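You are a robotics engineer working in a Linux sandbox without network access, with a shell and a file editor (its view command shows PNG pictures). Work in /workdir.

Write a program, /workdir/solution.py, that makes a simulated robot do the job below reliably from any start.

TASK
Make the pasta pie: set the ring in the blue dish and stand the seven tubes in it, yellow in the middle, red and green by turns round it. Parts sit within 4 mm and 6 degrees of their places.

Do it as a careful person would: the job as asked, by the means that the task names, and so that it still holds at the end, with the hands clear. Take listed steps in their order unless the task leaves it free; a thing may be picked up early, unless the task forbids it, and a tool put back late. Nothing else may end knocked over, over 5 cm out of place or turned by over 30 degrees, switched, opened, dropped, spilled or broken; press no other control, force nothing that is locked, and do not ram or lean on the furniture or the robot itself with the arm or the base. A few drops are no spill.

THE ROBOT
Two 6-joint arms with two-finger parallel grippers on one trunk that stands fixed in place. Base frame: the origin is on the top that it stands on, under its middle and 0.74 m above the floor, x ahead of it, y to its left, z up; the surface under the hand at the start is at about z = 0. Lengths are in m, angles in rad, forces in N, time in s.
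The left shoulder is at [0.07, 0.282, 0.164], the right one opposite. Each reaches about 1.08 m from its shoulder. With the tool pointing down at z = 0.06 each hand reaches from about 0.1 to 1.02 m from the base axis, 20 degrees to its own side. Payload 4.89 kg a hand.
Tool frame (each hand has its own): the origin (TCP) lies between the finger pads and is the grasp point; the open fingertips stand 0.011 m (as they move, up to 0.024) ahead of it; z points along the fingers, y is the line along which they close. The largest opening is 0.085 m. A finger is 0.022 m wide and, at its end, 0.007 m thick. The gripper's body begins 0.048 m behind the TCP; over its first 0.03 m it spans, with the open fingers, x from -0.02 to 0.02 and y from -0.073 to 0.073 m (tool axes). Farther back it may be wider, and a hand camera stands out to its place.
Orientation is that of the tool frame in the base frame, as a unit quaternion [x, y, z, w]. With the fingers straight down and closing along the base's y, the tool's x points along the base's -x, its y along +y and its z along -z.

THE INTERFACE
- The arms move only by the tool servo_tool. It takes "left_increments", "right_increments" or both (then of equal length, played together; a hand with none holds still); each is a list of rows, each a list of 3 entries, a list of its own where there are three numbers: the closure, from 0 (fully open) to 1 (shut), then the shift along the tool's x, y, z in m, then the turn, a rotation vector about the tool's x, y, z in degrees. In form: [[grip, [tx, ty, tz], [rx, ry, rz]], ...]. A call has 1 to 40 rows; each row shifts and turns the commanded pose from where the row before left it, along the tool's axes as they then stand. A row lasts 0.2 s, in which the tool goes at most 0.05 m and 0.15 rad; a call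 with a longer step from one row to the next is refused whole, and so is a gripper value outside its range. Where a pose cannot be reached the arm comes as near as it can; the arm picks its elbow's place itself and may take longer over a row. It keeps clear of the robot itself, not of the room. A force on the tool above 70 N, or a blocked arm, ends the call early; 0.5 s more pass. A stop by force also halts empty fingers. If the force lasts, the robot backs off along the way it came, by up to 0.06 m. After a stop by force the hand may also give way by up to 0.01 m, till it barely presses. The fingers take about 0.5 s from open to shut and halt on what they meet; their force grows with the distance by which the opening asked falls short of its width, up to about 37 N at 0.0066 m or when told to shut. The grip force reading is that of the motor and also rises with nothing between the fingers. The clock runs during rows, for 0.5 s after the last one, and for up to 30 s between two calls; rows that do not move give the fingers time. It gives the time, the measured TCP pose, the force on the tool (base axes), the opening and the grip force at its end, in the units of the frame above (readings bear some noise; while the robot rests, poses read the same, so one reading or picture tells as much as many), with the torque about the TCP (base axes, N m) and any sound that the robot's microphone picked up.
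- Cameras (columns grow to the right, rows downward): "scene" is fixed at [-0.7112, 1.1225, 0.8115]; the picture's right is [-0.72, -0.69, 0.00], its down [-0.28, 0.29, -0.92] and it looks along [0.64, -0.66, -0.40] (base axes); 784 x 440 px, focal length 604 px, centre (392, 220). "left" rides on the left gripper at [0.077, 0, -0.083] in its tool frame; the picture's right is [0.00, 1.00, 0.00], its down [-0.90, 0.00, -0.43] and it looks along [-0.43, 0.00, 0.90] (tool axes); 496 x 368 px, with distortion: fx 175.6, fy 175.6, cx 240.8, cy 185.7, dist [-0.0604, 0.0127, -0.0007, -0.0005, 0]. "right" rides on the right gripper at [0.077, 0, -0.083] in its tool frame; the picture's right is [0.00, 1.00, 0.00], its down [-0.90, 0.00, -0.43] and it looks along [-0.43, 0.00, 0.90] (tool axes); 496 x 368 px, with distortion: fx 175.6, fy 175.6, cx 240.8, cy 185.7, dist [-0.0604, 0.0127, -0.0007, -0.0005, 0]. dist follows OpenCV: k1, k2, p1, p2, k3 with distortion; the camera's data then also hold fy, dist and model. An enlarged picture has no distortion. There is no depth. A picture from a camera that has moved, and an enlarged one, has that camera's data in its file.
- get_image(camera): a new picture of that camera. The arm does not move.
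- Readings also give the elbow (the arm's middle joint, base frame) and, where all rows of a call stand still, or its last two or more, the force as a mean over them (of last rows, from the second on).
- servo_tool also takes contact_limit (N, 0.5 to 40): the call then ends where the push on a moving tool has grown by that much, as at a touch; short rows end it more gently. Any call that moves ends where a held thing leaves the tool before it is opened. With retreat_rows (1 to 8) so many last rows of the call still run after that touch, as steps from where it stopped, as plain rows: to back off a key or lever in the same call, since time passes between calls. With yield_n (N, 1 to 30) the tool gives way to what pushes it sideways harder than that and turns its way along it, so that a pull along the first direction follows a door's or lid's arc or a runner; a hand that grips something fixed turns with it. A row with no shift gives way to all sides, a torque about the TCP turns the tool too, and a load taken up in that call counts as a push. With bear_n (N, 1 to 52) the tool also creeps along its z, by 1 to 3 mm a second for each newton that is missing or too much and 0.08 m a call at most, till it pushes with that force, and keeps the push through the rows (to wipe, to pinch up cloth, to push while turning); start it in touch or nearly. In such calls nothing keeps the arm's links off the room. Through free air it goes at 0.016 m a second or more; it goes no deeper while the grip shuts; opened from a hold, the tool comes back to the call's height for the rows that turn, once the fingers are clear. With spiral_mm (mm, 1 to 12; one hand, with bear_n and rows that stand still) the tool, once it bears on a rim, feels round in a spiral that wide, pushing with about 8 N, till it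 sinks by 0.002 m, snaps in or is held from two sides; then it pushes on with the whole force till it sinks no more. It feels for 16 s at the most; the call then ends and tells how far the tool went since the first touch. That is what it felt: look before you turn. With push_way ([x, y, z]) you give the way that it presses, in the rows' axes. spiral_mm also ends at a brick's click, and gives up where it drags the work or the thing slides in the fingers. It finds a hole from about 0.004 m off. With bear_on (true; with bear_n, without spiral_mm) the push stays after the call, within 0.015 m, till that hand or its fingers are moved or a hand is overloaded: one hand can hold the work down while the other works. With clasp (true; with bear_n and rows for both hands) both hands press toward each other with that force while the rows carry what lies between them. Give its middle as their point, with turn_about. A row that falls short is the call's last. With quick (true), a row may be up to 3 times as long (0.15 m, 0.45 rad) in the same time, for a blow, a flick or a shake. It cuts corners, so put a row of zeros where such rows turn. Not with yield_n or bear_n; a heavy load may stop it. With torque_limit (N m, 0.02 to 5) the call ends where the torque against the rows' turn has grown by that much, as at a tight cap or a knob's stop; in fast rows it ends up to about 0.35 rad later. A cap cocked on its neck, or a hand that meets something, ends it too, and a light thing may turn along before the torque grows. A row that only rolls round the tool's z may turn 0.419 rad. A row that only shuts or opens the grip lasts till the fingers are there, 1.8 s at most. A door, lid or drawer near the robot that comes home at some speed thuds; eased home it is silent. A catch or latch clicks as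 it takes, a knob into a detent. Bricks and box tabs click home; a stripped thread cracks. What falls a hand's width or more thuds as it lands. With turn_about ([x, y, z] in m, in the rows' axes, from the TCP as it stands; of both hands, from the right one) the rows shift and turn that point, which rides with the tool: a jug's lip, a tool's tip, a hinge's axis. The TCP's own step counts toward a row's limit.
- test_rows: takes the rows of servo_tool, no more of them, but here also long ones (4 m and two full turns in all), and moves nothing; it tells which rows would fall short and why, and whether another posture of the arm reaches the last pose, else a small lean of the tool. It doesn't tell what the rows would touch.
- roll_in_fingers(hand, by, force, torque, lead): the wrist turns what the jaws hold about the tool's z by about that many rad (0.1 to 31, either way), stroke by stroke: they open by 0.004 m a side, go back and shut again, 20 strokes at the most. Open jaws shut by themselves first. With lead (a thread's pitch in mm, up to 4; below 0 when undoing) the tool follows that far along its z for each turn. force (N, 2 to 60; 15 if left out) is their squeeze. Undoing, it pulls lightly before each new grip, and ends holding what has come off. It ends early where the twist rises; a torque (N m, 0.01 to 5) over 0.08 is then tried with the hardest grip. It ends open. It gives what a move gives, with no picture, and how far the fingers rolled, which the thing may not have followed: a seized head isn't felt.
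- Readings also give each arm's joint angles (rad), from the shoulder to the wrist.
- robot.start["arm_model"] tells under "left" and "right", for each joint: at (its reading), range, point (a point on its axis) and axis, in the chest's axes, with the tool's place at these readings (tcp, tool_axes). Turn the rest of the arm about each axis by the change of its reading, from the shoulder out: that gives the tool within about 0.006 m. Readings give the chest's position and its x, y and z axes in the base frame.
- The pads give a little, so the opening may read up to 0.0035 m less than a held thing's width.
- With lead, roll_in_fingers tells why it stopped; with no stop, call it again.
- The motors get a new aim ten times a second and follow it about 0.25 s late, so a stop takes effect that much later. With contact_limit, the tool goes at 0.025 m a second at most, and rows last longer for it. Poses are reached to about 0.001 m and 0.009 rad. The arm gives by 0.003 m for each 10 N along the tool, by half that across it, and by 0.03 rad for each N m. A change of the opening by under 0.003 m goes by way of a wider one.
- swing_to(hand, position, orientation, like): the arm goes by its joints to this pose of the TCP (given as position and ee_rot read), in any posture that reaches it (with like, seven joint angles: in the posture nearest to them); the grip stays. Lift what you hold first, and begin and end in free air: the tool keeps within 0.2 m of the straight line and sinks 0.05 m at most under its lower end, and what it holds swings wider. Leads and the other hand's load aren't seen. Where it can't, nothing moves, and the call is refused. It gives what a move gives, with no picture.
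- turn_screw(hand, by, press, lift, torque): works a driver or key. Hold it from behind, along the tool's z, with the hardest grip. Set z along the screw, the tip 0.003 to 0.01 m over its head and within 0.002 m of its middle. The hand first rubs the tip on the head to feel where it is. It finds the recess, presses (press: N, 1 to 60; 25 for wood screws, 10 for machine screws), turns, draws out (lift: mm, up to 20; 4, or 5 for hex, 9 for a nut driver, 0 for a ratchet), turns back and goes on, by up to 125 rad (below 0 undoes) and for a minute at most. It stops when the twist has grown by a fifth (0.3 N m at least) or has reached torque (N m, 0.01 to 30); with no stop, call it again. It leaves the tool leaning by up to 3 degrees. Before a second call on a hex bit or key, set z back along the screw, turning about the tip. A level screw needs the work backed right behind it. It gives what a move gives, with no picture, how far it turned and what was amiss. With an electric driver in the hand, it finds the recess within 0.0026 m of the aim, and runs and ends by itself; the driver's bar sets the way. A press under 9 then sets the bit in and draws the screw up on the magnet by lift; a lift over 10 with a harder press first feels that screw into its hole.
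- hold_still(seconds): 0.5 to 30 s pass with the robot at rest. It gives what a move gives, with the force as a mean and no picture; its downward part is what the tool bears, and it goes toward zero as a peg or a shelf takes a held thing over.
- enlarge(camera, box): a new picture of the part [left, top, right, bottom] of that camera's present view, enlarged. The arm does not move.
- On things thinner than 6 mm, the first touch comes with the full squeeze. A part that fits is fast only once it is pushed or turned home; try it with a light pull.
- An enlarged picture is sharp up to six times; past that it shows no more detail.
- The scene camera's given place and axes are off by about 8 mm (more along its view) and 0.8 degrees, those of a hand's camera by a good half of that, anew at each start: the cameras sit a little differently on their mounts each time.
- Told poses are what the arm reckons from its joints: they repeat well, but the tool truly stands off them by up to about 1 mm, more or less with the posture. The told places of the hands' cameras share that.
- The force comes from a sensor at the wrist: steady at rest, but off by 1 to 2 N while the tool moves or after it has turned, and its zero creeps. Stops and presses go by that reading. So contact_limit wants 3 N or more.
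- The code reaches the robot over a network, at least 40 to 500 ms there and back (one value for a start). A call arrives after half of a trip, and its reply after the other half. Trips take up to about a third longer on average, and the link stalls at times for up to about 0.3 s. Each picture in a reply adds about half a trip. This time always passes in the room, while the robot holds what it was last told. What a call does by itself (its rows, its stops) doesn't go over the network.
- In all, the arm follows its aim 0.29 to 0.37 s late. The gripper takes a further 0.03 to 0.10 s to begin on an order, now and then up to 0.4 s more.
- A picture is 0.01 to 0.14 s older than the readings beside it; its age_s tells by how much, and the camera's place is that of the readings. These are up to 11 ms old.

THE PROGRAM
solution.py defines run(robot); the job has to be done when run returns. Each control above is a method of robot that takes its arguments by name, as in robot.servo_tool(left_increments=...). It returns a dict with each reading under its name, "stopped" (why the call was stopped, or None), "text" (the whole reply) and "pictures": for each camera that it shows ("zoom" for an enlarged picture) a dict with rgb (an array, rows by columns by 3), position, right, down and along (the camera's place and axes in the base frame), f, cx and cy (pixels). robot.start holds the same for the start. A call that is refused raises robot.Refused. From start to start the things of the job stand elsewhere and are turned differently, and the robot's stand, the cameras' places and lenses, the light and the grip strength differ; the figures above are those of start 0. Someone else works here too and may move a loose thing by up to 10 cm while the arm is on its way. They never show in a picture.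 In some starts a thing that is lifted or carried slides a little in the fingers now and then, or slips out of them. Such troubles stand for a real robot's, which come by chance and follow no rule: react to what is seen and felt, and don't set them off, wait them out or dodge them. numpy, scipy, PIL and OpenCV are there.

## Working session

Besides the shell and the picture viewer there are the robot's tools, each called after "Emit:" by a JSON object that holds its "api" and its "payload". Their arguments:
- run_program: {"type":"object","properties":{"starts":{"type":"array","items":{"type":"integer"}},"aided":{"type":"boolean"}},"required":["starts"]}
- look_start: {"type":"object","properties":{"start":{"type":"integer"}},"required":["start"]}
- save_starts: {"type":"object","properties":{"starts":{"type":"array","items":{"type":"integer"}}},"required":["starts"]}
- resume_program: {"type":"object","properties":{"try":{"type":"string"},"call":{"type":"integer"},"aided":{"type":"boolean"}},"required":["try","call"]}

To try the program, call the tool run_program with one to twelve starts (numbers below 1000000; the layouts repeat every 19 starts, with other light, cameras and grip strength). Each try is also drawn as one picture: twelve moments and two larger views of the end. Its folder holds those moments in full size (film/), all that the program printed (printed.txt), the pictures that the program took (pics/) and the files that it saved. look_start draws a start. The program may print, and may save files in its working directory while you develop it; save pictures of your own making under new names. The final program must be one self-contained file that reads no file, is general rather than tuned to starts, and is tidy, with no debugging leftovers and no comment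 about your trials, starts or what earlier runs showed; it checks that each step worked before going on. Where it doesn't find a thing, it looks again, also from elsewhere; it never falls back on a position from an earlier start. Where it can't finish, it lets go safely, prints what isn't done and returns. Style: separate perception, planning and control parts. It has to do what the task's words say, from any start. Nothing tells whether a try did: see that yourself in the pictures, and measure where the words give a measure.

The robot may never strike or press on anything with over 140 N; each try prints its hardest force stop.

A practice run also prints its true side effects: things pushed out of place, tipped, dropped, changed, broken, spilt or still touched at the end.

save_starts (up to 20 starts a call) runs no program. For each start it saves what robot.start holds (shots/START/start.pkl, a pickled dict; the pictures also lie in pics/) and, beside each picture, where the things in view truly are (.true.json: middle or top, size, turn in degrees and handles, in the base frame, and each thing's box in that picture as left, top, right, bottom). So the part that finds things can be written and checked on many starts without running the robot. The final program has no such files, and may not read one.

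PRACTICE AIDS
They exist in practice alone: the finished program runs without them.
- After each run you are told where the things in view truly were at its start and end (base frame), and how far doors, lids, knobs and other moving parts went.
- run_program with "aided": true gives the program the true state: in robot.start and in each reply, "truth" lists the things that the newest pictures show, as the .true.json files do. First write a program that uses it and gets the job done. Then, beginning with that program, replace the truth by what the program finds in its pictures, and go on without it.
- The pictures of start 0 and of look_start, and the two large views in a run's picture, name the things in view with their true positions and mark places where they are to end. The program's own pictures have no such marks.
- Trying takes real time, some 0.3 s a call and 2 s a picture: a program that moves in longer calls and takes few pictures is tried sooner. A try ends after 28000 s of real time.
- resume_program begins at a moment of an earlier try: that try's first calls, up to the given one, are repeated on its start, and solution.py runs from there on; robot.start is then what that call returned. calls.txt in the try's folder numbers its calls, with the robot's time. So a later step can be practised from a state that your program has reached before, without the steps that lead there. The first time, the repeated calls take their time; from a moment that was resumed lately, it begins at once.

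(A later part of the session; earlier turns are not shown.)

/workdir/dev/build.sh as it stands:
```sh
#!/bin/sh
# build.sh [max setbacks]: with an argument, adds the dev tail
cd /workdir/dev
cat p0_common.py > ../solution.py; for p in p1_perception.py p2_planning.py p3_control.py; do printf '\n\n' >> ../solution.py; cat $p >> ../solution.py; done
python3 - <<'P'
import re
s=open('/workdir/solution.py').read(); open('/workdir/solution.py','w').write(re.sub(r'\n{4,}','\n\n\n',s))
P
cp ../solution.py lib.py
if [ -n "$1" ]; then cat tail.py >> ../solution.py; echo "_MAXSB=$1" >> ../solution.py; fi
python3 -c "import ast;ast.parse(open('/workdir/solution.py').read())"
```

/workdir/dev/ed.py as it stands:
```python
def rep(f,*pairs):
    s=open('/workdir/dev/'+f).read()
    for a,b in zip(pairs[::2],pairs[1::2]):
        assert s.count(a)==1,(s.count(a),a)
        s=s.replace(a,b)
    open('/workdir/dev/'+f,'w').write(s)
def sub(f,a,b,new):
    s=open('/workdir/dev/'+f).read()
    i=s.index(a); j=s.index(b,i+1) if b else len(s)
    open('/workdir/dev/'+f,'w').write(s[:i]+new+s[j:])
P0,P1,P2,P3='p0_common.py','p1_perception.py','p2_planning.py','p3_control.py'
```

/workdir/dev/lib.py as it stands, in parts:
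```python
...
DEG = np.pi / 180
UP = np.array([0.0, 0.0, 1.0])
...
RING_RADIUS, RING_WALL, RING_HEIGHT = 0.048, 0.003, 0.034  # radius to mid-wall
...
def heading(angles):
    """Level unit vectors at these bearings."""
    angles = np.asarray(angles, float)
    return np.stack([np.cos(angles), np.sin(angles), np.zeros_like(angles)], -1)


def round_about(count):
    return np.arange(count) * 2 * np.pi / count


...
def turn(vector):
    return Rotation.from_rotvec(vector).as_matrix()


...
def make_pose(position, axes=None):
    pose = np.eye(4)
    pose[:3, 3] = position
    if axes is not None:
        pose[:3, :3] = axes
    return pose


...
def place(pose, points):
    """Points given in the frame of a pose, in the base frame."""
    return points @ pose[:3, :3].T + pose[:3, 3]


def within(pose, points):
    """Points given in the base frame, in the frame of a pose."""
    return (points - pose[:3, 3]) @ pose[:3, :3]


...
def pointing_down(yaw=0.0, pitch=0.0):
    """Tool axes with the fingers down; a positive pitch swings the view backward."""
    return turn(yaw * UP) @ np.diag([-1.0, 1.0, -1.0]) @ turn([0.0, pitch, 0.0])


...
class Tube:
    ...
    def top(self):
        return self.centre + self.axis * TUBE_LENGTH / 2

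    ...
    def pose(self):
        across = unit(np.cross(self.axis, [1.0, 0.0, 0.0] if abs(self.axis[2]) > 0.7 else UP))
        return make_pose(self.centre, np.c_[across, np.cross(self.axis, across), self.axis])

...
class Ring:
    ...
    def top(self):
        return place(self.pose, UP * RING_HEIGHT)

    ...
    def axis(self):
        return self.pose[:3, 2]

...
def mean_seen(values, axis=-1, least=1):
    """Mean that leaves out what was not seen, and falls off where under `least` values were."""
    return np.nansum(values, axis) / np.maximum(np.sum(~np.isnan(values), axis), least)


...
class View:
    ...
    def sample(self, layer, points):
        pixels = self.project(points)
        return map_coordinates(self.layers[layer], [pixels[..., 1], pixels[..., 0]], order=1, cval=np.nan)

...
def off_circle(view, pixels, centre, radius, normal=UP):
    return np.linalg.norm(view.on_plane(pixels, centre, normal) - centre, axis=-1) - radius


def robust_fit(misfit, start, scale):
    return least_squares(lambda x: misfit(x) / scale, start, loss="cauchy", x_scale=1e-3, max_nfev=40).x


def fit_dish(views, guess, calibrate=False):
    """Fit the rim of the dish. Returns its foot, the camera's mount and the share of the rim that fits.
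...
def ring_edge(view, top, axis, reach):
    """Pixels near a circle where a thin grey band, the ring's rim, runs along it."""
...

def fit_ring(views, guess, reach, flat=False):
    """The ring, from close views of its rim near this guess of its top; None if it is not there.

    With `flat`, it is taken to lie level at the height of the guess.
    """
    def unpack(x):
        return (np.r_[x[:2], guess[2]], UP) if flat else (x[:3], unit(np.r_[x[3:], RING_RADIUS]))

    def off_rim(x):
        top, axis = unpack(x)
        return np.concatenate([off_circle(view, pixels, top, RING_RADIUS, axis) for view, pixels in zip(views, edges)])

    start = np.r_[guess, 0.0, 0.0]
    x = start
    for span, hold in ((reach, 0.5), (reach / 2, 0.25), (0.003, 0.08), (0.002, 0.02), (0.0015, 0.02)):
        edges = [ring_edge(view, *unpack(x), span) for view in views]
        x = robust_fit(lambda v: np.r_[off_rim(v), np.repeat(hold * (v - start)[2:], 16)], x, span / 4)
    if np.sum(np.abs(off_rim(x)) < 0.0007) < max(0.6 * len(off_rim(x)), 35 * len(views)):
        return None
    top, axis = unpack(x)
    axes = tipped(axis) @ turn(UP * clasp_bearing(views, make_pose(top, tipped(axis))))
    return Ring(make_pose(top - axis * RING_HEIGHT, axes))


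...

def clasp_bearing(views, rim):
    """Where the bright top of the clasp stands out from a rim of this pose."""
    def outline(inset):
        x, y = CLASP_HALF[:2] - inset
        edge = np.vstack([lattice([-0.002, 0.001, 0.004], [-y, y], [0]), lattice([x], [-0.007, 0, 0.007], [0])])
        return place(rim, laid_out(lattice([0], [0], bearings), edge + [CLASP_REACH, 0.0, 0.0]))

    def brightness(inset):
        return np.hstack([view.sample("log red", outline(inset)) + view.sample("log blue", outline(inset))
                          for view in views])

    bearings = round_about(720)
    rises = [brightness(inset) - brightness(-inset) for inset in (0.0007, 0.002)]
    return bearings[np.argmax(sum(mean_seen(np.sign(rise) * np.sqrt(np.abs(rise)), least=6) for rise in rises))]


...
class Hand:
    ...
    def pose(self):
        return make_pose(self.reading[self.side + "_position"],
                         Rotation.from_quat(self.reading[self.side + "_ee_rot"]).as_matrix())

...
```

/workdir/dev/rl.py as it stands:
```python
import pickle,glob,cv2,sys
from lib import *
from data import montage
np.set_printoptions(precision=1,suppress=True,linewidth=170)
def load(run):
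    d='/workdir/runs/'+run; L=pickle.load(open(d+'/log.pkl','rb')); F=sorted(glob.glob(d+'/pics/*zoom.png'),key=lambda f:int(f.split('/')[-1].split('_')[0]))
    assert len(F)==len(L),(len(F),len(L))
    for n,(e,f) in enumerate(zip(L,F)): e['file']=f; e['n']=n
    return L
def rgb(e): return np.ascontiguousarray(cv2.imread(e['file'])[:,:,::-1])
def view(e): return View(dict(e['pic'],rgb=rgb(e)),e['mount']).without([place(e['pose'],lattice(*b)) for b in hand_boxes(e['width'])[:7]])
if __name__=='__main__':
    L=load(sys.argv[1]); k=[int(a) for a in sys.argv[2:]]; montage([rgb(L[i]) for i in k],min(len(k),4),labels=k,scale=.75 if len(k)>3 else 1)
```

View /workdir/dev/a.png

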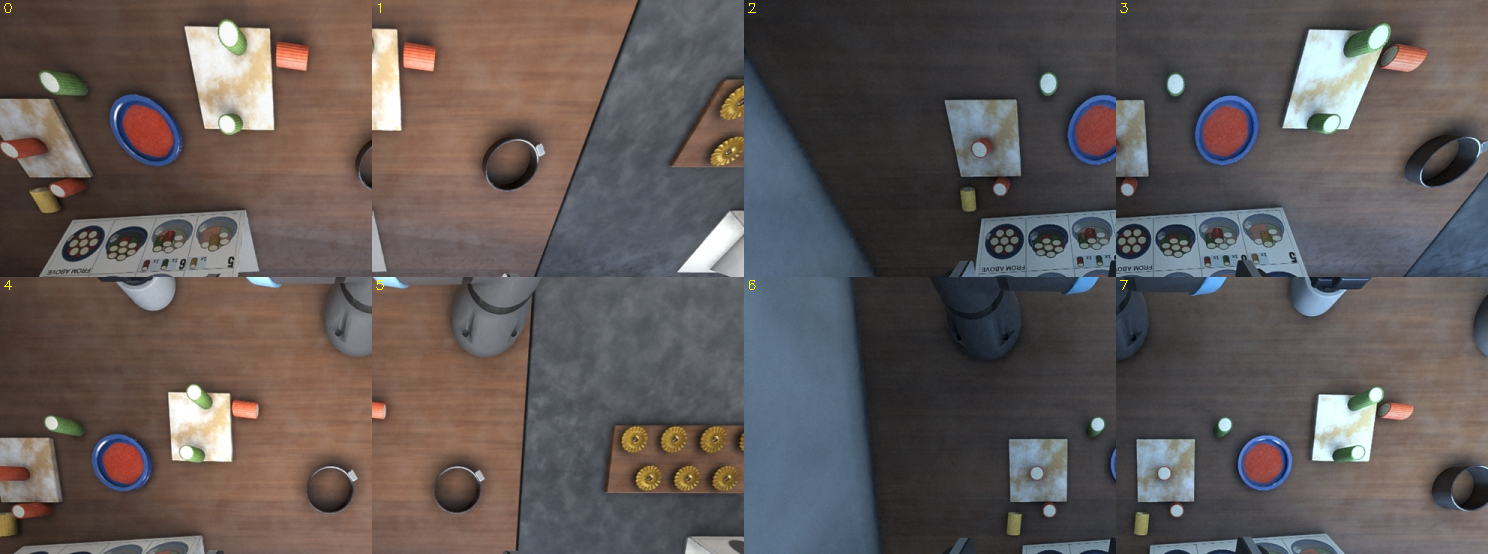

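```bash
cd /workdir/runs; grep -vE "fit_ring|fit_dish|way_into|^ *in \[|feel_to|as was asked|read_pie|look_at_held" 010_start33/trace.txt | sed 's/ \+/ /g; s/-> None at//; s/F\[.*//' | cut -c1-330 | sed -n 4,62p; grep -B3 SETBACK 010_start29/trace.txt | cut -c1-200
```

```text
 56 89.3 read_table [v22, v23, v24, v25, v26, v27, v28, v29] table[265. 15. 0.] dish[255.3 11.3 0. ] leaf[402.5 55.7 0. ] ring[267.1 431.1 0. ] b0.0 t[0. 0.] boards2
 loose [g[218.6 232.8 34. ] t0.0, g[ 63.6 -69. 24. ] t0.0, g[257.3 165.9 34. ] t0.0, r[ 252.9 -132.4 34. ] t0.0, r[ 326.2 -145.1 34. ] t0.0, r[ 15.9 237.1 24. ] t0.0, y[ 306.4 -201.8 34. ] t0.0]
 56 89.3 choose [ring[267.1 431.1 0. ] b0.0 t[0. 0.]] -> [ring[267.1 431.1 0. ] b0.0 t[0. 0.], left] 
 59 99.9 approach . -> V([301.1 465.1 41. ] z[ 0. 0. -1.] x[ 0.7 -0.7 0. ] o30 c2.2 rp0) 
 60 99.9 look_closely ring[267.1 431.1 0. ] b0.0 t[0. 0.] -> ring[261.3 432.9 0. ] b-148.5 t[0. 0.] 
 62 108.5 approach . -> V([307.3 446.5 41. ] z[ 0. 0. -1.] x[-0.3 1. 0. ] o30 c1.8 rp0) 
 63 110.0 set_opening left 0.0300 [307.1 446.6 135.6] w30.0 
 66 117.8 set_opening left 0.0000 [306.8 446.4 41.6] w4.0 
 73 132.6 set_opening left 0.0140 [301.3 25.2 48.8] w13.9 
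 loose [g[218.6 232.8 34. ] t0.0, g[ 63.6 -69. 24. ] t0.0, g[257.3 165.9 34. ] t0.0, r[ 252.9 -132.4 34. ] t0.0, r[ 326.2 -145.1 34. ] t0.0, r[ 15.9 237.1 24. ] t0.0, y[ 306.4 -201.8 34. ] t0.0]
 78 139.2 choose [ring[256. 10.8 8. ] b-147.5 t[0. 0.]] -> [ring[256. 10.8 8. ] b-147.5 t[0. 0.], left] 
 80 141.1 approach . -> V([245.6 -36. 49. ] z[ 0. 0. -1.] x[-1. 0.2 0. ] o30 c0.2 rp0) 
 81 141.1 look_closely ring[256. 10.8 8. ] b-147.5 t[0. 0.] -> ring[255. 10.8 9.1] b-147.0 t[-0.6 0.1] 
 83 142.6 approach . -> V([244.5 -36.1 50.1] z[ 0. -0. -1.] x[-1. 0.2 -0. ] o30 c0.2 rp0) 
 84 144.2 set_opening left 0.0300 [244.5 -35.2 134.8] w30.4 
 87 151.3 set_opening left 0.0000 [245.3 -36.2 50.5] w4.0 
 94 162.6 set_opening left 0.0140 [276.4 -31.1 50.4] w13.9 
 loose [r[285.4 26.1 15. ] t90.0, g[218.6 232.8 34. ] t0.0, g[ 63.6 -69. 24. ] t0.0, g[257.3 165.9 34. ] t0.0, r[ 252.9 -132.4 34. ] t0.0, r[ 326.2 -145.1 34. ] t0.0, r[ 15.9 237.1 24. ] t0.0, y[ 306.4 -201.8 34. ] t0.0]
 111 179.5 read_table [v40, v41, v42, v43, v44, v45, v46, v47] table[270. 15. 0.] dish[255.1 11.2 0. ] leaf[402.3 55.1 0. ] ring[255.1 12.1 8. ] b-109.5 t[0. 0.] boards2
 loose [g[218.6 232.5 34. ] t0.0, g[ 63.1 -68.5 24. ] t0.0, g[257.2 164.6 34. ] t0.0, r[256.2 -12.4 25. ] t90.0, r[ 253. -132.5 34. ] t0.0, r[ 327.5 -143.9 34. ] t0.0, r[ 15.2 237. 24. ] t0.0, y[ 305.8 -202.8 34. ] t0.0]
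 111 179.5 choose [r[256.2 -12.4 25. ] t90.0] 6.5000 -> [r[256.2 -12.4 25. ] t90.0, right] (1.7s)
 114 190.7 approach . -> V([260.1 7.8 41.6] z[-0.1 -0.6 -0.8] x[-0.2 -0.8 0.6] o35 c5.7 rp-55) 
 115 190.7 SETBACK the thing is not where it was ['next_step', 'put_aside', 'take', 'look_closely']
 115 190.7 set_opening right 0.0850 [258. 6.6 133.6] w85.1 
 127 205.2 read_table [v49, v50, v51, v52, v53, v54, v55, v56] table[270. 15. 0.] dish[255.1 11.2 0. ] leaf[402.7 56. 0. ] ring[255.1 12.1 8. ] b-109.5 t[0. 0.] boards2
 loose [g[218.7 232.5 34. ] t0.0, g[ 63.8 -68.3 24. ] t0.0, g[257.5 165.9 34. ] t0.0, r[253.7 -12.4 25. ] t90.0, r[ 252.8 -133.1 34. ] t0.0, r[ 325.6 -145.1 34. ] t0.0, r[ 15.1 236.9 24. ] t0.0, y[ 306.6 -201.1 34. ] t0.0]
 127 205.2 choose [r[253.7 -12.4 25. ] t90.0] 6.5000 -> [r[253.7 -12.4 25. ] t90.0, right] (2.2s)
 130 222.2 approach . -> V([257.5 2.5 39.8] z[-0.1 -0.4 -0.9] x[ 0.2 0.9 -0.4] o39 c5.5 rp65) (1.2s)
 131 222.2 look_closely r[253.7 -12.4 25. ] t90.0 -> r[247.3 -22.8 15. ] t90.0 
 131 222.2 SETBACK the hand has no room there ['next_step', 'put_aside', 'take', 'approach']
 131 222.2 set_opening right 0.0850 [257.9 4. 136.2] w85.1 
 143 240.4 read_table [v58, v59, v60, v61, v62, v63, v64, v65] table[265. 15. 0.] dish[255.1 11.2 0. ] leaf[402. 55.1 0. ] ring[255.1 12.1 8. ] b-109.5 t[0. 0.] boards2
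 loose [g[ 63.5 -68.5 24. ] t0.0, g[218.8 232.7 34. ] t0.0, g[257.3 164.7 34. ] t0.0, r[253.9 -12.3 25. ] t90.0, r[ 253. -132.7 34. ] t0.0, r[ 326.1 -145.6 34. ] t0.0, y[ 306.7 -201.5 34. ] t0.0, r[ 15.5 237.2 24. ] t0.0]
 143 240.4 choose [r[253.9 -12.3 25. ] t90.0] 6.5000 -> [r[253.9 -12.3 25. ] t90.0, right] (2.1s)
 146 257.1 approach . -> V([257.7 2.6 39.8] z[-0.1 -0.4 -0.9] x[ 0.2 0.9 -0.4] o39 c5.6 rp65) (1.3s)
 147 257.1 look_closely r[253.9 -12.3 25. ] t90.0 -> r[247.5 -12.7 25. ] t90.0 
 149 260.8 approach . -> V([246.2 3.1 39.3] z[ 0.2 -0.5 -0.9] x[ 0.3 0.9 -0.4] o50 c11.3 rp65) (1.3s)
 150 262.2 set_opening right 0.0500 [246.4 3. 135.4] w50.2 
 153 269.9 set_opening right 0.0220 [246.8 3.9 40. ] w22.1 
 153 269.9 SETBACK the fingers do not hold what they should ['next_step', 'put_aside', 'take', 'check_hold']
 154 271.3 set_opening right 0.0351 [246.8 3.9 40. ] w35.3 
 167 290.4 read_table [v67, v68, v69, v70, v71, v72, v73, v74] table[270. 15. 0.] dish[255.1 11.2 0. ] leaf[402.9 55.1 0. ] ring[255.1 12.1 8. ] b-109.5 t[0. 0.] boards2
 loose [g[218.5 232.5 34. ] t0.0, g[ 63.3 -68.5 24. ] t0.0, g[257.2 165.7 34. ] t0.0, r[257.5 -12.5 25. ] t90.0, r[ 253.3 -132.7 34. ] t0.0, r[ 327.5 -144.1 34. ] t0.0, y[ 305.4 -202.9 34. ] t0.0, r[ 16. 237.2 24. ] t0.0]
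 167 290.4 choose [r[257.5 -12.5 25. ] t90.0] 6.5000 -> None (1.6s)
 167 290.4 choose [g[218.5 232.5 34. ] t0.0, g[ 63.3 -68.5 24. ] t0.0, g[257.2 165.7 34. ] t0.0] -> [g[257.2 165.7 34. ] t0.0, right] (4.2s)
 170 305.2 approach . -> V([257.2 165.7 70.6] z[ 0. 0. -1.] x[-0.5 -0.9 0. ] o50 c0.0 rp0) 
 171 305.2 look_closely g[257.2 165.7 34. ] t0.0 -> g[257.5 164.4 34. ] t0.0 
 173 307.2 approach . -> V([257.5 164.4 70.6] z[ 0. 0. -1.] x[-0.5 -0.9 0. ] o50 c0.0 rp0) 
 174 308.6 set_opening right 0.0500 [257.5 163.9 135.5] w50.5 
 177 315.8 set_opening right 0.0220 [257.7 164.5 71.2] w29.7 
 loose [g[218.7 232.2 34. ] t0.0, g[ 63.3 -68.5 24. ] t0.0, r[257.5 -12.5 25. ] t90.0, r[ 253.3 -132.7 34. ] t0.0, r[ 327.5 -144.1 34. ] t0.0, y[ 305.4 -202.9 34. ] t0.0, r[ 16. 237.2 24. ] t0.0]
 180 319.2 approach . -> V([281.9 27.3 68.6] z[ 0. 0. -1.] x[-0.6 -0.8 0. ] o34 c0.6 rp0) 
 loose [g[218.7 232.2 34. ] t0.0, g[ 63.3 -68.5 24. ] t0.0, r[257.5 -12.5 25. ] t90.0, r[ 253.3 -132.7 34. ] t0.0, r[ 327.5 -144.1 34. ] t0.0, y[ 305.4 -202.9 34. ] t0.0, r[ 16. 237.2 24. ] t0.0]
 187 330.6 set_opening right 0.0345 [280.6 26.4 72.1] w34.3 
 loose [g[218.7 232.2 34. ] t0.0, g[ 63.3 -68.5 24. ] t0.0, r[257.5 -12.5 25. ] t90.0, r[ 253.3 -132.7 34. ] t0.0, r[ 327.5 -144.1 34. ] t0.0, y[ 305.4 -202.9 34. ] t0.0, r[ 16. 237.2 24. ] t0.0]
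 193 339.2 choose [r[257.5 -12.5 25. ] t90.0] 6.5000 -> None (1.7s)
 193 339.2 choose [r[257.5 -12.5 25. ] t90.0, r[ 253.3 -132.7 34. ] t0.0, r[ 327.5 -144.1 34. ] t0.0, r[ 16. 237.2 24. ] t0.0] -> [r[ 253.3 -132.7 34. ] t0.0, left] (5.6s)
 196 356.9 approach . -> V([ 253.3 -132.7 70.6] z[ 0. 0. -1.] x[-0.5 0.9 0. ] o50 c0.0 rp0) 
 197 356.9 look_closely r[ 253.3 -132.7 34. ] t0.0 -> r[ 253.2 -131.8 34. ] t0.0 
        in [g[326.5  26.5  32. ] t0.0, r[353.2  42.9  32. ] t0.0, y[353.5  12.3  32. ] t0.0, r[380.5  -3.3  32. ] t0.0, g[381.1  28.5  32. ] t0.0] -> None  
 335  669.6 choose [r[359.   34.9  25. ] t90.0, r[356.5 -12.9  25. ] t90.0] 6.5000 -> None  (2.5s)
 335  669.6 choose [g[189.8  50.9  24. ] t0.0] -> [g[189.8  50.9  24. ] t0.0, right]  (1.2s)
 336  679.2 SETBACK the arm fell short ['next_step', 'stand_in_pie', 'take', 'use', 'go', 'move']
```

```bash
cd /workdir/dev; cat > e1.py <<'E'
from ed import *
sub(P1,'def fit_ring(','def clasp_bearing','''def fit_rim(views, guess, reach, freedoms, frame=None):
    """Move a guess of the ring until its rim fits these close views; None if it never does.

    `freedoms` tells which of the three shifts and three turns of a frame (that of its top, if none) are allowed.
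    """
    def unpack(x):
        motion = np.asarray(freedoms) * x
        return Ring(frame @ make_pose(motion[:3], turn(motion[3:] / RING_RADIUS)) @ np.linalg.inv(frame) @ guess.pose)

    def off_rim(x):
        ring = unpack(x)
        return np.concatenate([off_circle(view, pixels, ring.top, RING_RADIUS, ring.axis)
                               for view, pixels in zip(views, edges)])

    frame = make_pose(guess.top) if frame is None else frame
    x = np.zeros(6)
    for span, hold in ((reach, 0.5), (reach / 2, 0.25), (0.003, 0.08), (0.002, 0.02), (0.0015, 0.02)):
        edges = [ring_edge(view, unpack(x).top, unpack(x).axis, span) for view in views]
        x = robust_fit(lambda v: np.r_[off_rim(v), np.repeat(hold * v[2:], 16)], x, span / 4)
    fitting = np.sum(np.abs(off_rim(x)) < 0.0007)
    return unpack(x) if fitting >= max(0.6 * len(off_rim(x)), 35 * len(views)) else None


def wall_share(views, ring):
    """How much of this ring's wall looks dark, where the dish and the sauce do not."""
    wall = place(ring.pose, heading(round_about(60)) * RING_RADIUS + UP * RING_HEIGHT / 2)
    return mean_seen(np.hstack([1 - view.sample("blue", wall) - view.sample("red", wall) for view in views]))


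def fit_ring(views, guess, reach, floor):
    """The ring near this guess, where it most likely lies flat on a floor of this height; None if it is not there."""
    ring = fit_rim(views, guess, reach, (1, 1, 1, 1, 1, 0))
    if ring is None or wall_share(views, ring) < 0.0:
        return None
    if abs(ring.pose[2, 3] - floor) < 0.003 and ring.axis[2] > np.cos(3.5 * DEG):
        ring = fit_rim(views, Ring(make_pose(np.r_[ring.top[:2], floor])), 0.003, (1, 1, 0, 0, 0, 0)) or ring
    bearing = clasp_bearing(views, make_pose(ring.top, ring.pose[:3, :3]))
    return Ring(ring.pose @ make_pose(np.zeros(3), turn(UP * bearing)))


''')
E
python3 e1.py; cp lib.py lib_old.py; ./build.sh; cat > t9.py <<'E'
from rl import *
import os
def tr(e):
    t=[t for t in e['truth'] if 'ring' in t['name']]
    if not t: return None
    t=t[0]; return np.array(t['centre'])-.0063*heading(t['yaw']*DEG),t['yaw']
for run in sorted(os.listdir('../runs')):
    if run[:3] not in('009','010'): continue
    L=load(run)
    for e in L:
        if e['tag']=='set_ring' and L[e['n']-1]['tag']!='set_ring' and e['width']>.002:
            c,yaw=tr(e); loc=within(e['pose'],c); side=np.sign(loc[1])
            held=Ring(make_pose([0,side*RING_RADIUS,.041],pointing_down())); g=Ring(e['pose']@held.pose); v=view(e)
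            out=[]
            for fr in ((0,0,1,0,1,0),(1,0,1,0,1,0),(1,1,0,0,0,0),(1,1,1,0,1,0),(1,1,1,1,1,0)):
                r=fit_rim([v],g,.006,fr,e['pose']); out.append(None if r is None else str((within(e['pose'],r.pose[:3,3])-held.pose[:3,3])*[1,side,1]*1000))
            dt=np.array([t['centre'] for x in L for t in x['truth'] if 'iron' in t['name']][0]); d=fit_dish([view(L[e['n']+1])],dt)[0]
            off=np.r_[(d-dt)[:2],0]
            print(run,e['n'],'true',(loc-held.centre)*[1,side,1]*1000,'rel',((within(e['pose'],c+off)-held.centre)*[1,side,1]*1000)[:2],*out)
E
OMP_NUM_THREADS=1 python3 t9.py
```

```text
009_start1 31 true [ 0.9 -0.4  0.5] rel [ 0.  -1.4] [-1.  0.  2.] [-1.  0.  2.] [ 0.6 -1.9  0. ] [-0.2 -1.   1. ] [-0.2 -1.   0.9]
009_start9 31 true [ 0.4 -0.2  0.1] rel [-0.   0.1] None [ 0.7 -0.   0.5] [ 1.3 -0.4 -0. ] [ 0.8 -0.   0.5] [0.5 0.5 1. ]
010_start19 31 true [ 0.4  0.2 -0.2] rel [1.5 0.5] None [1.  0.  0.6] [ 1.8 -0.5 -0. ] [ 1.4 -0.4  0.2] [ 2.1 -1.5 -0.9]
010_start21 31 true [ 0.5  0.2 -0.7] rel [0.4 0.1] None [-0.6  0.   0.6] [ 1.4 -0.8  0. ] [ 0.1 -0.7 -0.2] [ 0.5 -1.7 -1.3]
010_start22 42 true [ 0.2 -0.8 -1.2] rel [-0.5 -0.3] [-1.7  0.  -0. ] [-0. -0. -1.] [0.7 0.4 0. ] [ 0.5 -0.6 -1.7] [ 1.  -2.6 -3.4]
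010_start23 55 true [0.8 0.8 0. ] rel [0.8 0.4] None [ 1.7 -0.   0.4] [ 2.  -0.5  0. ] [ 2.9 -1.6 -1.1] [ 2.8 -1.5 -1. ]
010_start24 31 true [ 0.4 -0.   0.9] rel [-0.4  1. ] [0.3 0.  0.3] [0.7 0.  0.3] [ 0.9 -0.3 -0. ] [ 0.9 -0.3  0.1] [0.7 0.  0.4]
010_start25 31 true [ 0.8 -0.   0. ] rel [0.9 0.7] None [1.3 0.  0.4] [ 1.8 -0.3 -0. ] [1.1 0.3 0.6] [1.2 0.1 0.5]
010_start25 44 true [-0.2  0.1 -0.1] rel [-0.2  0.7] [-0.3  0.   0.2] [-0.2  0.   0.1] [ 0.1 -0.1  0. ] [-0.2 -0.   0.1] [ 0.5 -1.3 -1.3]
010_start25 57 true [ 0.9 -0.8  0.8] rel [ 1.3 -0.2] None [1.6 0.  1. ] [ 2. -1.  0.] [1.5 0.1 1. ] [ 1.5 -0.1  0.9]
010_start25 70 true [ 0.3 -0.5  0.4] rel [0.6 0.1] None [ 1.4 -0.   0.4] [ 1.8 -0.4 -0. ] [1.2 0.3 0.7] [1.  0.7 1.1]
010_start25 75 true [-1.   0.1  1.3] rel [-0.8  0.8] [ 0.6 -0.   1.3] [ 1.2 -0.   1.2] [ 1. -1.  0.] [1.2 0.  1.3] [0.6 1.  2.3]
010_start25 88 true [-1.2 -0.2  1.5] rel [-0.8  0.3] [ 0.2 -0.   1.2] [ 0.7 -0.   1. ] [ 0.8 -1.   0. ] [ 1.  -0.4  0.6] [0.4 1.1 2.1]
010_start25 101 true [-0.9 -0.3  1.2] rel [-0.3  0.3] [0.5 0.  1.6] [ 0.9 -0.   1.6] [ 1.1 -1.3 -0. ] [ 1.1 -0.3  1.2] [0.5 1.  2.5]
010_start25 114 true [-1.2  0.1  2.3] rel [-1.   0.8] [ 0.3 -0.   2.5] [0.4 0.  2.5] [ 1.  -2.2 -0. ] [ 0.7 -0.3  2.2] [0.1 1.  3.6]
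010_start25 127 true [-0.2  0.3  1.5] rel [-0.1  0.8] None [ 0.9 -0.   1.4] [ 1.9 -1.3 -0. ] [ 1.  -0.1  1.3] [ 2.1 -2.4 -1. ]
010_start25 140 true [-1.3  0.4  2.1] rel [-1.6  0.8] [ 0.6 -0.   2. ] [0.8 0.  2. ] [ 0.8 -1.4 -0. ] [ 1.  -0.2  1.7] [0.5 1.  3. ]
010_start26 31 true [-0.7 -0.5 -0.6] rel [-0.6  0.3] [-0.2  0.  -0.6] [ 0.1  0.  -0.7] [0.1 0.6 0. ] [ 0.1  0.  -0.6] [ 0.3 -0.5 -1.2]
010_start29 31 true [-2.1 -0.4 -0.5] rel [-2.  -0.7] [-0.6 -0.   0.7] [-0.8 -0.   0.8] [-0.1 -0.8  0. ] [ 0.4 -1.6 -0.8] [-0.2 -0.3  0.6]
010_start29 36 true [-0.8 -0.8  1. ] rel [-1.1 -1.1] [-0.4 -0.   2.1] [-0.2 -0.   2.1] [ 1.1 -2.2 -0. ] [ 1.2 -1.7  0.4] [ 1.1 -1.6  0.5]
010_start29 49 true [-0.7 -0.4  0.4] rel [-1.1 -0.9] [-0.5  0.   1.3] [-0.1  0.   1.3] [ 1.  -1.3  0. ] [ 1.3 -2.1 -0.7] [ 0.7 -1.   0.4]
010_start29 62 true [-0.   0.1  0.5] rel [0.1 0.7] None [ 0.5 -0.   1.4] [ 1.5 -1.2  0. ] [ 1.2 -0.6  0.6] [0.6 0.5 1.8]
010_start31 31 true [-0.8 -0.7 -0.5] rel [-1.7  0.5] [-0.1  0.   0.4] [0.1 0.  0.3] [ 0.4 -0.3  0. ] [ 0.1 -0.   0.3] [-0.2  0.7  1. ]
010_start32 31 true [-1.1 -0.5  0.4] rel [-0.5  0.1] [-1.5  0.   1.2] [-1.3  0.   1. ] [ 0.7 -1.2 -0. ] [-0.9 -0.4  0.6] [ 0.4 -2.5 -1.6]
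010_start32 44 true [-1.7 -0.2 -0.6] rel [-1.1  0.5] [-1.2 -0.   0.1] [-0.8  0.  -0. ] [ 0.4 -0.4 -0. ] [-0.4 -0.4 -0.5] [ 1.  -2.9 -3. ]
010_start32 57 true [-1.1 -0.5  1. ] rel [-1.1  0. ] [-1.4  0.   1.3] [-0.7 -0.   1. ] [ 0.9 -1.1 -0. ] [-0.4 -0.4  0.5] [ 0.9 -2.5 -1.6]
010_start32 70 true [-1.1 -0.8  0.4] rel [-0.4 -0. ] [-1.   0.   1.2] [-0.5 -0.   0.9] [ 0.8 -0.9  0. ] [-0.4 -0.2  0.7] [ 1.2 -2.8 -2. ]
010_start32 83 true [-1.4 -0.9  0.9] rel [-0.9 -0.5] [-1.1  0.   1. ] [-1.2  0.   1. ] [ 0.4 -1.2  0. ] [-0.8 -0.4  0.5] [ 0.2 -2.3 -1.3]
010_start32 96 true [-1.4 -0.5  0.5] rel [-1.   0.2] [-1.6 -0.   0.3] [-1.6  0.   0.4] [ 0.2 -0.7  0. ] [-0.8 -0.9 -0.6] [-0.3 -1.7 -1.5]
010_start32 109 true [-1.6 -0.8 -0.3] rel [-1.  -0.2] [-1.6 -0.   0.2] [-1.3 -0.   0.2] [ 0.4 -0.6  0. ] [-1.  -0.3 -0.3] [ 0.3 -2.5 -2.5]
010_start32 122 true [-1.3 -0.7  1.5] rel [-0.6 -0.1] [-1.6  0.   1.9] [-0.9  0.   1.5] [ 1.  -1.4  0. ] [-0.7 -0.2  1.3] [ 0.1 -1.5 -0. ]
010_start32 135 true [-1.9 -0.6  0.2] rel [-1.7  0.4] [-1.4  0.   0.3] [-1. -0.  0.] [ 0.6 -0.5 -0. ] [-0.7 -0.3 -0.3] [ 1.  -3.1 -3.2]
010_start33 31 true [-0.8 -0.   0.5] rel [-0.8 -0.3] [-0.5  0.   1.7] [-0.7  0.   1.8] [ 0.5 -1.4 -0. ] [-0.3 -0.4  1.3] [-0.9  0.8  2.5]
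010_start33 36 true [0.4 0.2 1.9] rel [0.3 0.1] None [0.9 0.  2.4] [ 2.4 -2.2  0. ] [ 2.9 -2.1  0.1] [ 2.2 -0.9  1.3]
```

```bash
cd /workdir/runs; for s in 29; do grep -E "^ *in \[.+\] ->|way_into|set_opening .* 0.0345|look_at_held|o34" 010_start$s/trace.txt | sed 's/ \+/ /g; s/-> None at//; s/ 32\. *\] t0.0/]/g; s/-> None//' | cut -c1-260 | grep -v "way_into"; done
```

```text
 in [] [381.5 26.7 32. ] -> [[380.4 25.8 32. ], [381.5 26.7 32. ]] 
 225 461.9 approach . -> V([381.5 26.7 68.6] z[ 0. 0. -1.] x[-0.8 0.6 0. ] o34 c0.6 rp0) 
 226 461.9 look_at_held g[-0. 0. 36.6] t0.0 -> g[-1.1 -0.1 36. ] t0.3 
 in [] [381.2 27. 32. ] -> [[380.1 26.1 32. ], [381.2 27. 32. ]] 
 232 474.9 set_opening left 0.0345 [380.6 28.2 67.9] w34.5 F[0.1, 0.0, 0.2] 
 in [g[381.4 28.5]]  
 in [g[381.4 28.5]] [381.6 -4.3 32. ] -> [[380.4 -3.7 32. ], [381.6 -4.3 32. ]] 
 249 509.9 approach . -> V([381.6 -4.3 68.6] z[ 0. 0. -1.] x[-0.3 0.9 0. ] o34 c0.6 rp0) 
 250 509.9 look_at_held r[ 0. 0. 36.6] t0.0 -> r[ 0. 0.3 37.2] t0.3 
 in [g[381.4 28.7]] [381.6 -4.1 32. ] -> [[380.4 -3.5 32. ], [381.6 -4.1 32. ]] 
 256 522.5 set_opening left 0.0345 [380.8 -4.1 68.9] w34.8 F[-0.1, -0.1, 0.5] 
 in [r[380.7 -3.5], g[381.3 28.3]]  
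 in [r[380.7 -3.5], g[381.3 28.3]] [353.9 42. 32. ] -> [[351.5 40.1 32. ], [353.8 41.7 32. ]] 
 273 559.4 approach . -> V([353.8 41.7 68.6] z[ 0. 0. -1.] x[-0.8 0.6 0. ] o34 c0.7 rp0) 
 274 559.4 look_at_held r[ 0. 0. 36.6] t0.0 -> r[-0.8 -0.3 37. ] t0.4 
 in [r[380.7 -2.8], g[381.3 28.9]] [354. 42.6 32. ] -> [[351.6 40.7 32. ], [353.9 42.3 32. ]] 
 280 572.2 set_opening left 0.0345 [353.7 42.9 69. ] w34.8 F[0.1, -0.8, 0.0] 
 in [r[353.3 42.9], r[380.5 -3.3], g[381.1 28.4]]  
 in [r[353.3 42.9], r[380.5 -3.3], g[381.1 28.4]] [327.2 26.3 32. ] -> [[327.6 23.8 32. ], [327.2 26.3 32. ]] 
 298 607.7 approach . -> V([327.2 26.3 68.6] z[ 0. 0. -1.] x[-0.9 -0.3 0. ] o34 c0.7 rp0) 
 299 607.7 look_at_held g[ 0. -0. 36.6] t0.0 -> g[ 0.8 0.2 36.5] t0.3 
 in [r[353.1 42.4], r[380.4 -3.8], g[381. 28.]] [327.1 25.8 32. ] -> [[327.5 23.3 32. ], [327.1 25.8 32. ]] 
 305 620.6 set_opening left 0.0345 [328.7 26.8 68.5] w34.8 F[-0.1, -0.3, 0.0] 
 in [g[326.8 26.4], r[353.5 42.9], r[380.8 -3.4], g[381.4 28.4]]  
 in [g[326.8 26.4], r[353.5 42.9], r[380.8 -3.4], g[381.4 28.4]] [354.4 11.1 32. ] -> [[350.8 6.1 32. ], [354.1 11.4 32. ]] 
 323 651.8 approach . -> V([354.1 11.4 80.7] z[ 0. 0. -1.] x[-0.8 0.6 0. ] o34 c3.2 rp0) 
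 324 651.8 look_at_held y[ 0. 0. 36.6] t0.0 -> y[-0.2 -0.2 36.8] t0.7 
 in [g[326.9 26.6], r[353.6 43.], r[380.9 -3.2], g[381.5 28.5]] [354.5 11.2 32. ] -> [[350.9 6.2 32. ], [354.2 11.5 32. ]] 
 330 663.8 set_opening left 0.0345 [354. 12. 81.7] w34.8 F[-0.3, 0.1, 0.4] 
 in [g[326.5 26.5], r[353.2 42.9], y[353.5 12.3], r[380.5 -3.3], g[381.1 28.5]]  
 in [g[326.5 26.5], r[353.2 42.9], y[353.5 12.3], r[380.5 -3.3], g[381.1 28.5]] -> True (1.4s)
 in [g[326.5 26.5], r[353.2 42.9], y[353.5 12.3], r[380.5 -3.3], g[381.1 28.5]] [354.6 -19.9 32. ] -> [[353.4 -19.2 32. ], [354.6 -19.9 32. ]] 
 361 723.5 approach . -> V([354.6 -19.9 68.6] z[ 0. 0. -1.] x[-0.5 -0.9 0. ] o34 c1.8 rp0) 
 362 723.5 look_at_held g[-0. -0. 36.6] t0.0 -> g[ 0.1 -0.3 36.4] t0.1 
 in [g[327.9 26.5], r[354.6 42.9], y[354.9 12.3], r[381.9 -3.3], g[382.5 28.4]] [355.9 -19.9 32. ] -> [[354.7 -19.2 32. ], [355.9 -19.9 32. ]] 
 368 737.2 set_opening right 0.0345 [356.7 -19.2 68.4] w34.5 F[0.3, 0.4, 0.0] 
 in [g[327.7 26.9], r[354.4 43.4], y[354.6 12.7], g[357.1 -19.7], r[381.7 -2.7], g[382.2 28.9]]  
 in [g[327.7 26.9], r[354.4 43.4], y[354.6 12.7], g[357.1 -19.7], r[381.7 -2.7], g[382.2 28.9]] [328.5 -4.2 32. ] -> [[328.8 -4.4 32. ], [328.5 -4.2 32. ]] 
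 386 772.0 approach . -> V([328.5 -4.2 80.7] z[ 0. 0. -1.] x[-0.8 -0.6 0. ] o34 c3.2 rp0) 
 387 772.0 look_at_held r[ 0. -0. 36.6] t0.0 -> r[-0.4 0.4 36.4] t0.3 
 in [g[328.5 25.4], r[355.2 41.8], y[355.4 11.1], g[357.9 -21.3], r[382.6 -4.2], g[383. 27.3]] [329.4 -5.7 32. ] -> [[329.7 -5.9 32. ], [329.4 -5.7 32. ]] 
 393 783.6 set_opening right 0.0345 [329. -6.5 80.9] w34.8 F[-0.1, 0.6, -0.4] 
 in [g[327.8 27.], r[329.1 -7.1], r[354.5 43.5], y[354.7 12.8], g[357.2 -19.6], r[381.8 -2.6], g[382.3 29.]]  
```

```bash
cd /workdir/runs; grep -E "^ *(335|336|337)\b" 010_start29/calls.txt | cut -c1-600; grep -A2 -B2 "fell short" 010_start33/trace.txt 010_start29/trace.txt | grep -vE "loose|in \[" | sed 's/ \+/ /g' | cut -c22-250; grep -vE "fit_ring|fit_dish|way_into|^ *in \[|as was asked|read_pie|look_at_held" 010_start33/trace.txt | sed 's/ \+/ /g; s/-> None at//' | cut -c1-250 | grep -B22 "451 819.0 SETBACK"
```

```text
335 669.9 s enlarge
336 679.2 s servo_tool
337 683.0 s servo_tool
- 266 475.9 choose [r[252.4 -12.5 25. ] t90.0] 6.5000 -> None (1.4s)
- 266 475.9 choose [g[219. 232.4 34. ] t0.0, g[ 63.4 -68. 24. ] t0.0] -> [g[219. 232.4 34. ] t0.0, right] (2.8s)
: 269 489.1 SETBACK the arm fell short ['next_step', 'stand_in_pie', 'take', 'approach', 'move']
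- 269 489.1 set_opening right 0.0850 -> None at[214.2 230.2 134.1] w84.8 F[0.5, 0.4, -0.7] 
- 281 501.3 read_table [v99, v100, v101, v102, v103, v104, v105, v106] table[270. 15. 0.] dish[255. 11.3 0. ] leaf[402.7 55.3 0. ] ring[253.6 11.7 8. ] b-109.0 t[0. 0.] boards2

- 281 501.3 choose [r[251. -12.1 25. ] t90.0] 6.5000 -> None (1.9s)
- 281 501.3 choose [g[218.6 232.6 34. ] t0.0, g[ 62.9 -68.5 24. ] t0.0] -> [g[218.6 232.6 34. ] t0.0, right] (3.0s)
: 284 515.4 SETBACK the arm fell short ['next_step', 'stand_in_pie', 'take', 'approach', 'move']
- 284 515.4 set_opening right 0.0850 -> None at[215. 230.9 133.5] w84.8 F[0.3, 0.0, -0.5] 
- 296 527.5 read_table [v107, v108, v109, v110, v111, v112, v113, v114] table[270. 15. 0.] dish[255. 11.3 0. ] leaf[402.8 56. 0. ] ring[253.6 11.7 8. ] b-109.0 t[0. 0.] boards2

- 296 527.5 choose [r[251.2 -12.8 25. ] t90.0] 6.5000 -> None (1.5s)
- 296 527.5 choose [g[218.7 232.5 34. ] t0.0, g[ 63.6 -68.6 24. ] t0.0] -> [g[218.7 232.5 34. ] t0.0, right] (2.9s)
: 299 541.1 SETBACK the arm fell short ['next_step', 'stand_in_pie', 'take', 'approach', 'move']
- 299 541.1 set_opening right 0.0850 -> None at[215.2 230.5 133.8] w84.8 F[0.7, 0.3, -0.6] 
- 311 553.2 read_table [v115, v116, v117, v118, v119, v120, v121, v122] table[265. 15. 0.] dish[255. 11.3 0. ] leaf[402.7 55.3 0. ] ring[253.6 11.7 8. ] b-109.0 t[0. 0.] boards2

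- 337 602.9 choose [r[253.8 -12.5 25. ] t90.0] 6.5000 -> None (1.6s)
- 337 602.9 choose [y[ 305.1 -203.1 34. ] t0.0] -> [y[ 305.1 -203.1 34. ] t0.0, left] (1.1s)
: 340 616.3 SETBACK the arm fell short ['next_step', 'stand_in_pie', 'take', 'approach', 'move']
- 340 616.3 set_opening left 0.0850 -> None at[ 310.2 -204.6 133.5] w85.1 F[0.8, -0.5, 0.5] 
- 352 628.7 read_table [v128, v129, v130, v131, v132, v133, v134, v135] table[265. 15. 0.] dish[254.8 11. 0. ] leaf[403.3 55.6 0. ] ring[253.3 11.8 8. ] b-108.5 t[0. 0.] boards2

- 335 669.6 choose [r[359. 34.9 25. ] t90.0, r[356.5 -12.9 25. ] t90.0] 6.5000 -> None (2.5s)
- 335 669.6 choose [g[189.8 50.9 24. ] t0.0] -> [g[189.8 50.9 24. ] t0.0, right] (1.2s)
: 336 679.2 SETBACK the arm fell short ['next_step', 'stand_in_pie', 'take', 'use', 'go', 'move']
- 336 679.2 set_opening left 0.0850 -> None at[658.1 582.7 355.9] w85.3 F[-2.0, 0.0, -0.9] 
- 348 694.4 read_table [v101, v102, v103, v104, v105, v106, v107, v108] table[355. 10. 0.] dish[354.3 11.3 0. ] leaf[540.6 39.3 0. ] ring[354. 10.9 8. ] b-108.5 t[0. 0.] boards2
 427 773.8 approach . -> V([101.7 -76.2 56.1] z[-0.1 0.3 -0.9] x[-0.2 0.9 0.3] o50 c3.2 rp20) (1.1s)
 428 773.8 look_closely g[ 99.9 -69.2 25.2] t0.3 -> g[100.3 -69.4 24. ] t0.0 
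 430 776.2 approach . -> V([102.2 -76.3 54.9] z[-0.1 0.3 -0.9] x[-0.2 0.9 0.3] o50 c3.2 rp20) (1.0s)
 431 777.6 set_opening left 0.0500 [101.8 -76.7 134. ] w50.5 F[0.5, -1.2, 0.3] 
 432 780.6 feel_to left [102.2 -76.3 79.9] 0.0050 6 -> 0.0007 at[101.7 -76.7 80.6] w50.5 F[-0.1, 0.3, 0.1] 
 433 783.2 feel_to left [102.2 -76.3 54.9] 0.0030 5 -> 0.0000 at[102.4 -76.7 54.9] w50.5 F[0.0, -0.1, 0.6] 
 434 785.2 set_opening left 0.0220 [102.5 -76.8 55.2] w30.0 F[-0.1, -0.2, 0.4] 
 437 788.9 approach . -> V([103.6 -76.2 54.9] z[-0.2 0.3 -0.9] x[-0.5 0.8 0.3] o64 c0.3 rp0) 
 438 792.5 feel_to left [103.6 -76.2 66.9] 0.0050 6 -> -0.0007 at[104. -75.8 66.2] w30.0 F[0.1, 0.3, 0.0] 
 439 795.1 feel_to left [103.6 -76.2 48.9] 0.0015 -> 0.0060 at[104.1 -76.1 54.9] w30.0 F[0.2, -0.3, 0.8] 
 440 796.5 set_opening left 0.0460 [104.1 -76.1 54.9] w45.5 F[0.3, -0.3, 0.0] 
 441 798.1 set_down . 0.3491 -> [104.1 -76.1 54.9] 
 441 798.1 choose [r[252.3 -12.2 25. ] t90.0] 6.5000 -> None (1.7s)
 441 798.1 choose [g[100.5 -69.8 24. ] t0.3] -> [g[100.5 -69.8 24. ] t0.3, left] (2.4s)
 443 805.0 approach . -> V([102.4 -76.8 54.9] z[-0.1 0.3 -0.9] x[-0.2 0.9 0.3] o50 c3.2 rp20) (1.1s)
 444 805.0 look_closely g[100.5 -69.8 24. ] t0.3 -> g[100.6 -69.3 24. ] t0.0 
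 446 807.4 approach . -> V([102.4 -76.1 54.9] z[-0.1 0.3 -0.9] x[-0.2 0.9 0.3] o50 c3.2 rp20) (1.1s)
 447 808.8 set_opening left 0.0500 [102.2 -76.8 134.7] w50.5 F[0.5, -0.8, 0.4] 
 448 811.8 feel_to left [102.4 -76.1 79.9] 0.0050 6 -> 0.0000 at[102.3 -76.9 79.9] w50.5 F[0.0, -0.3, 0.4] 
 449 814.4 feel_to left [102.4 -76.1 54.9] 0.0030 5 -> -0.0002 at[102.4 -76.2 54.7] w50.5 F[0.0, 0.0, -0.1] 
 450 816.4 set_opening left 0.0220 [102.4 -76.3 54.8] w29.7 F[0.2, 0.4, -0.2] 
 451 819.0 ! servo_tool {'stopped': 'stopped in row 4 (left hand): the held thing left the tool; the commanded pose is now the measured one'}
 451 819.0 SETBACK the fingers do not hold what they should ['next_step', 'stand_in_pie', 'take', 'check_hold']
```

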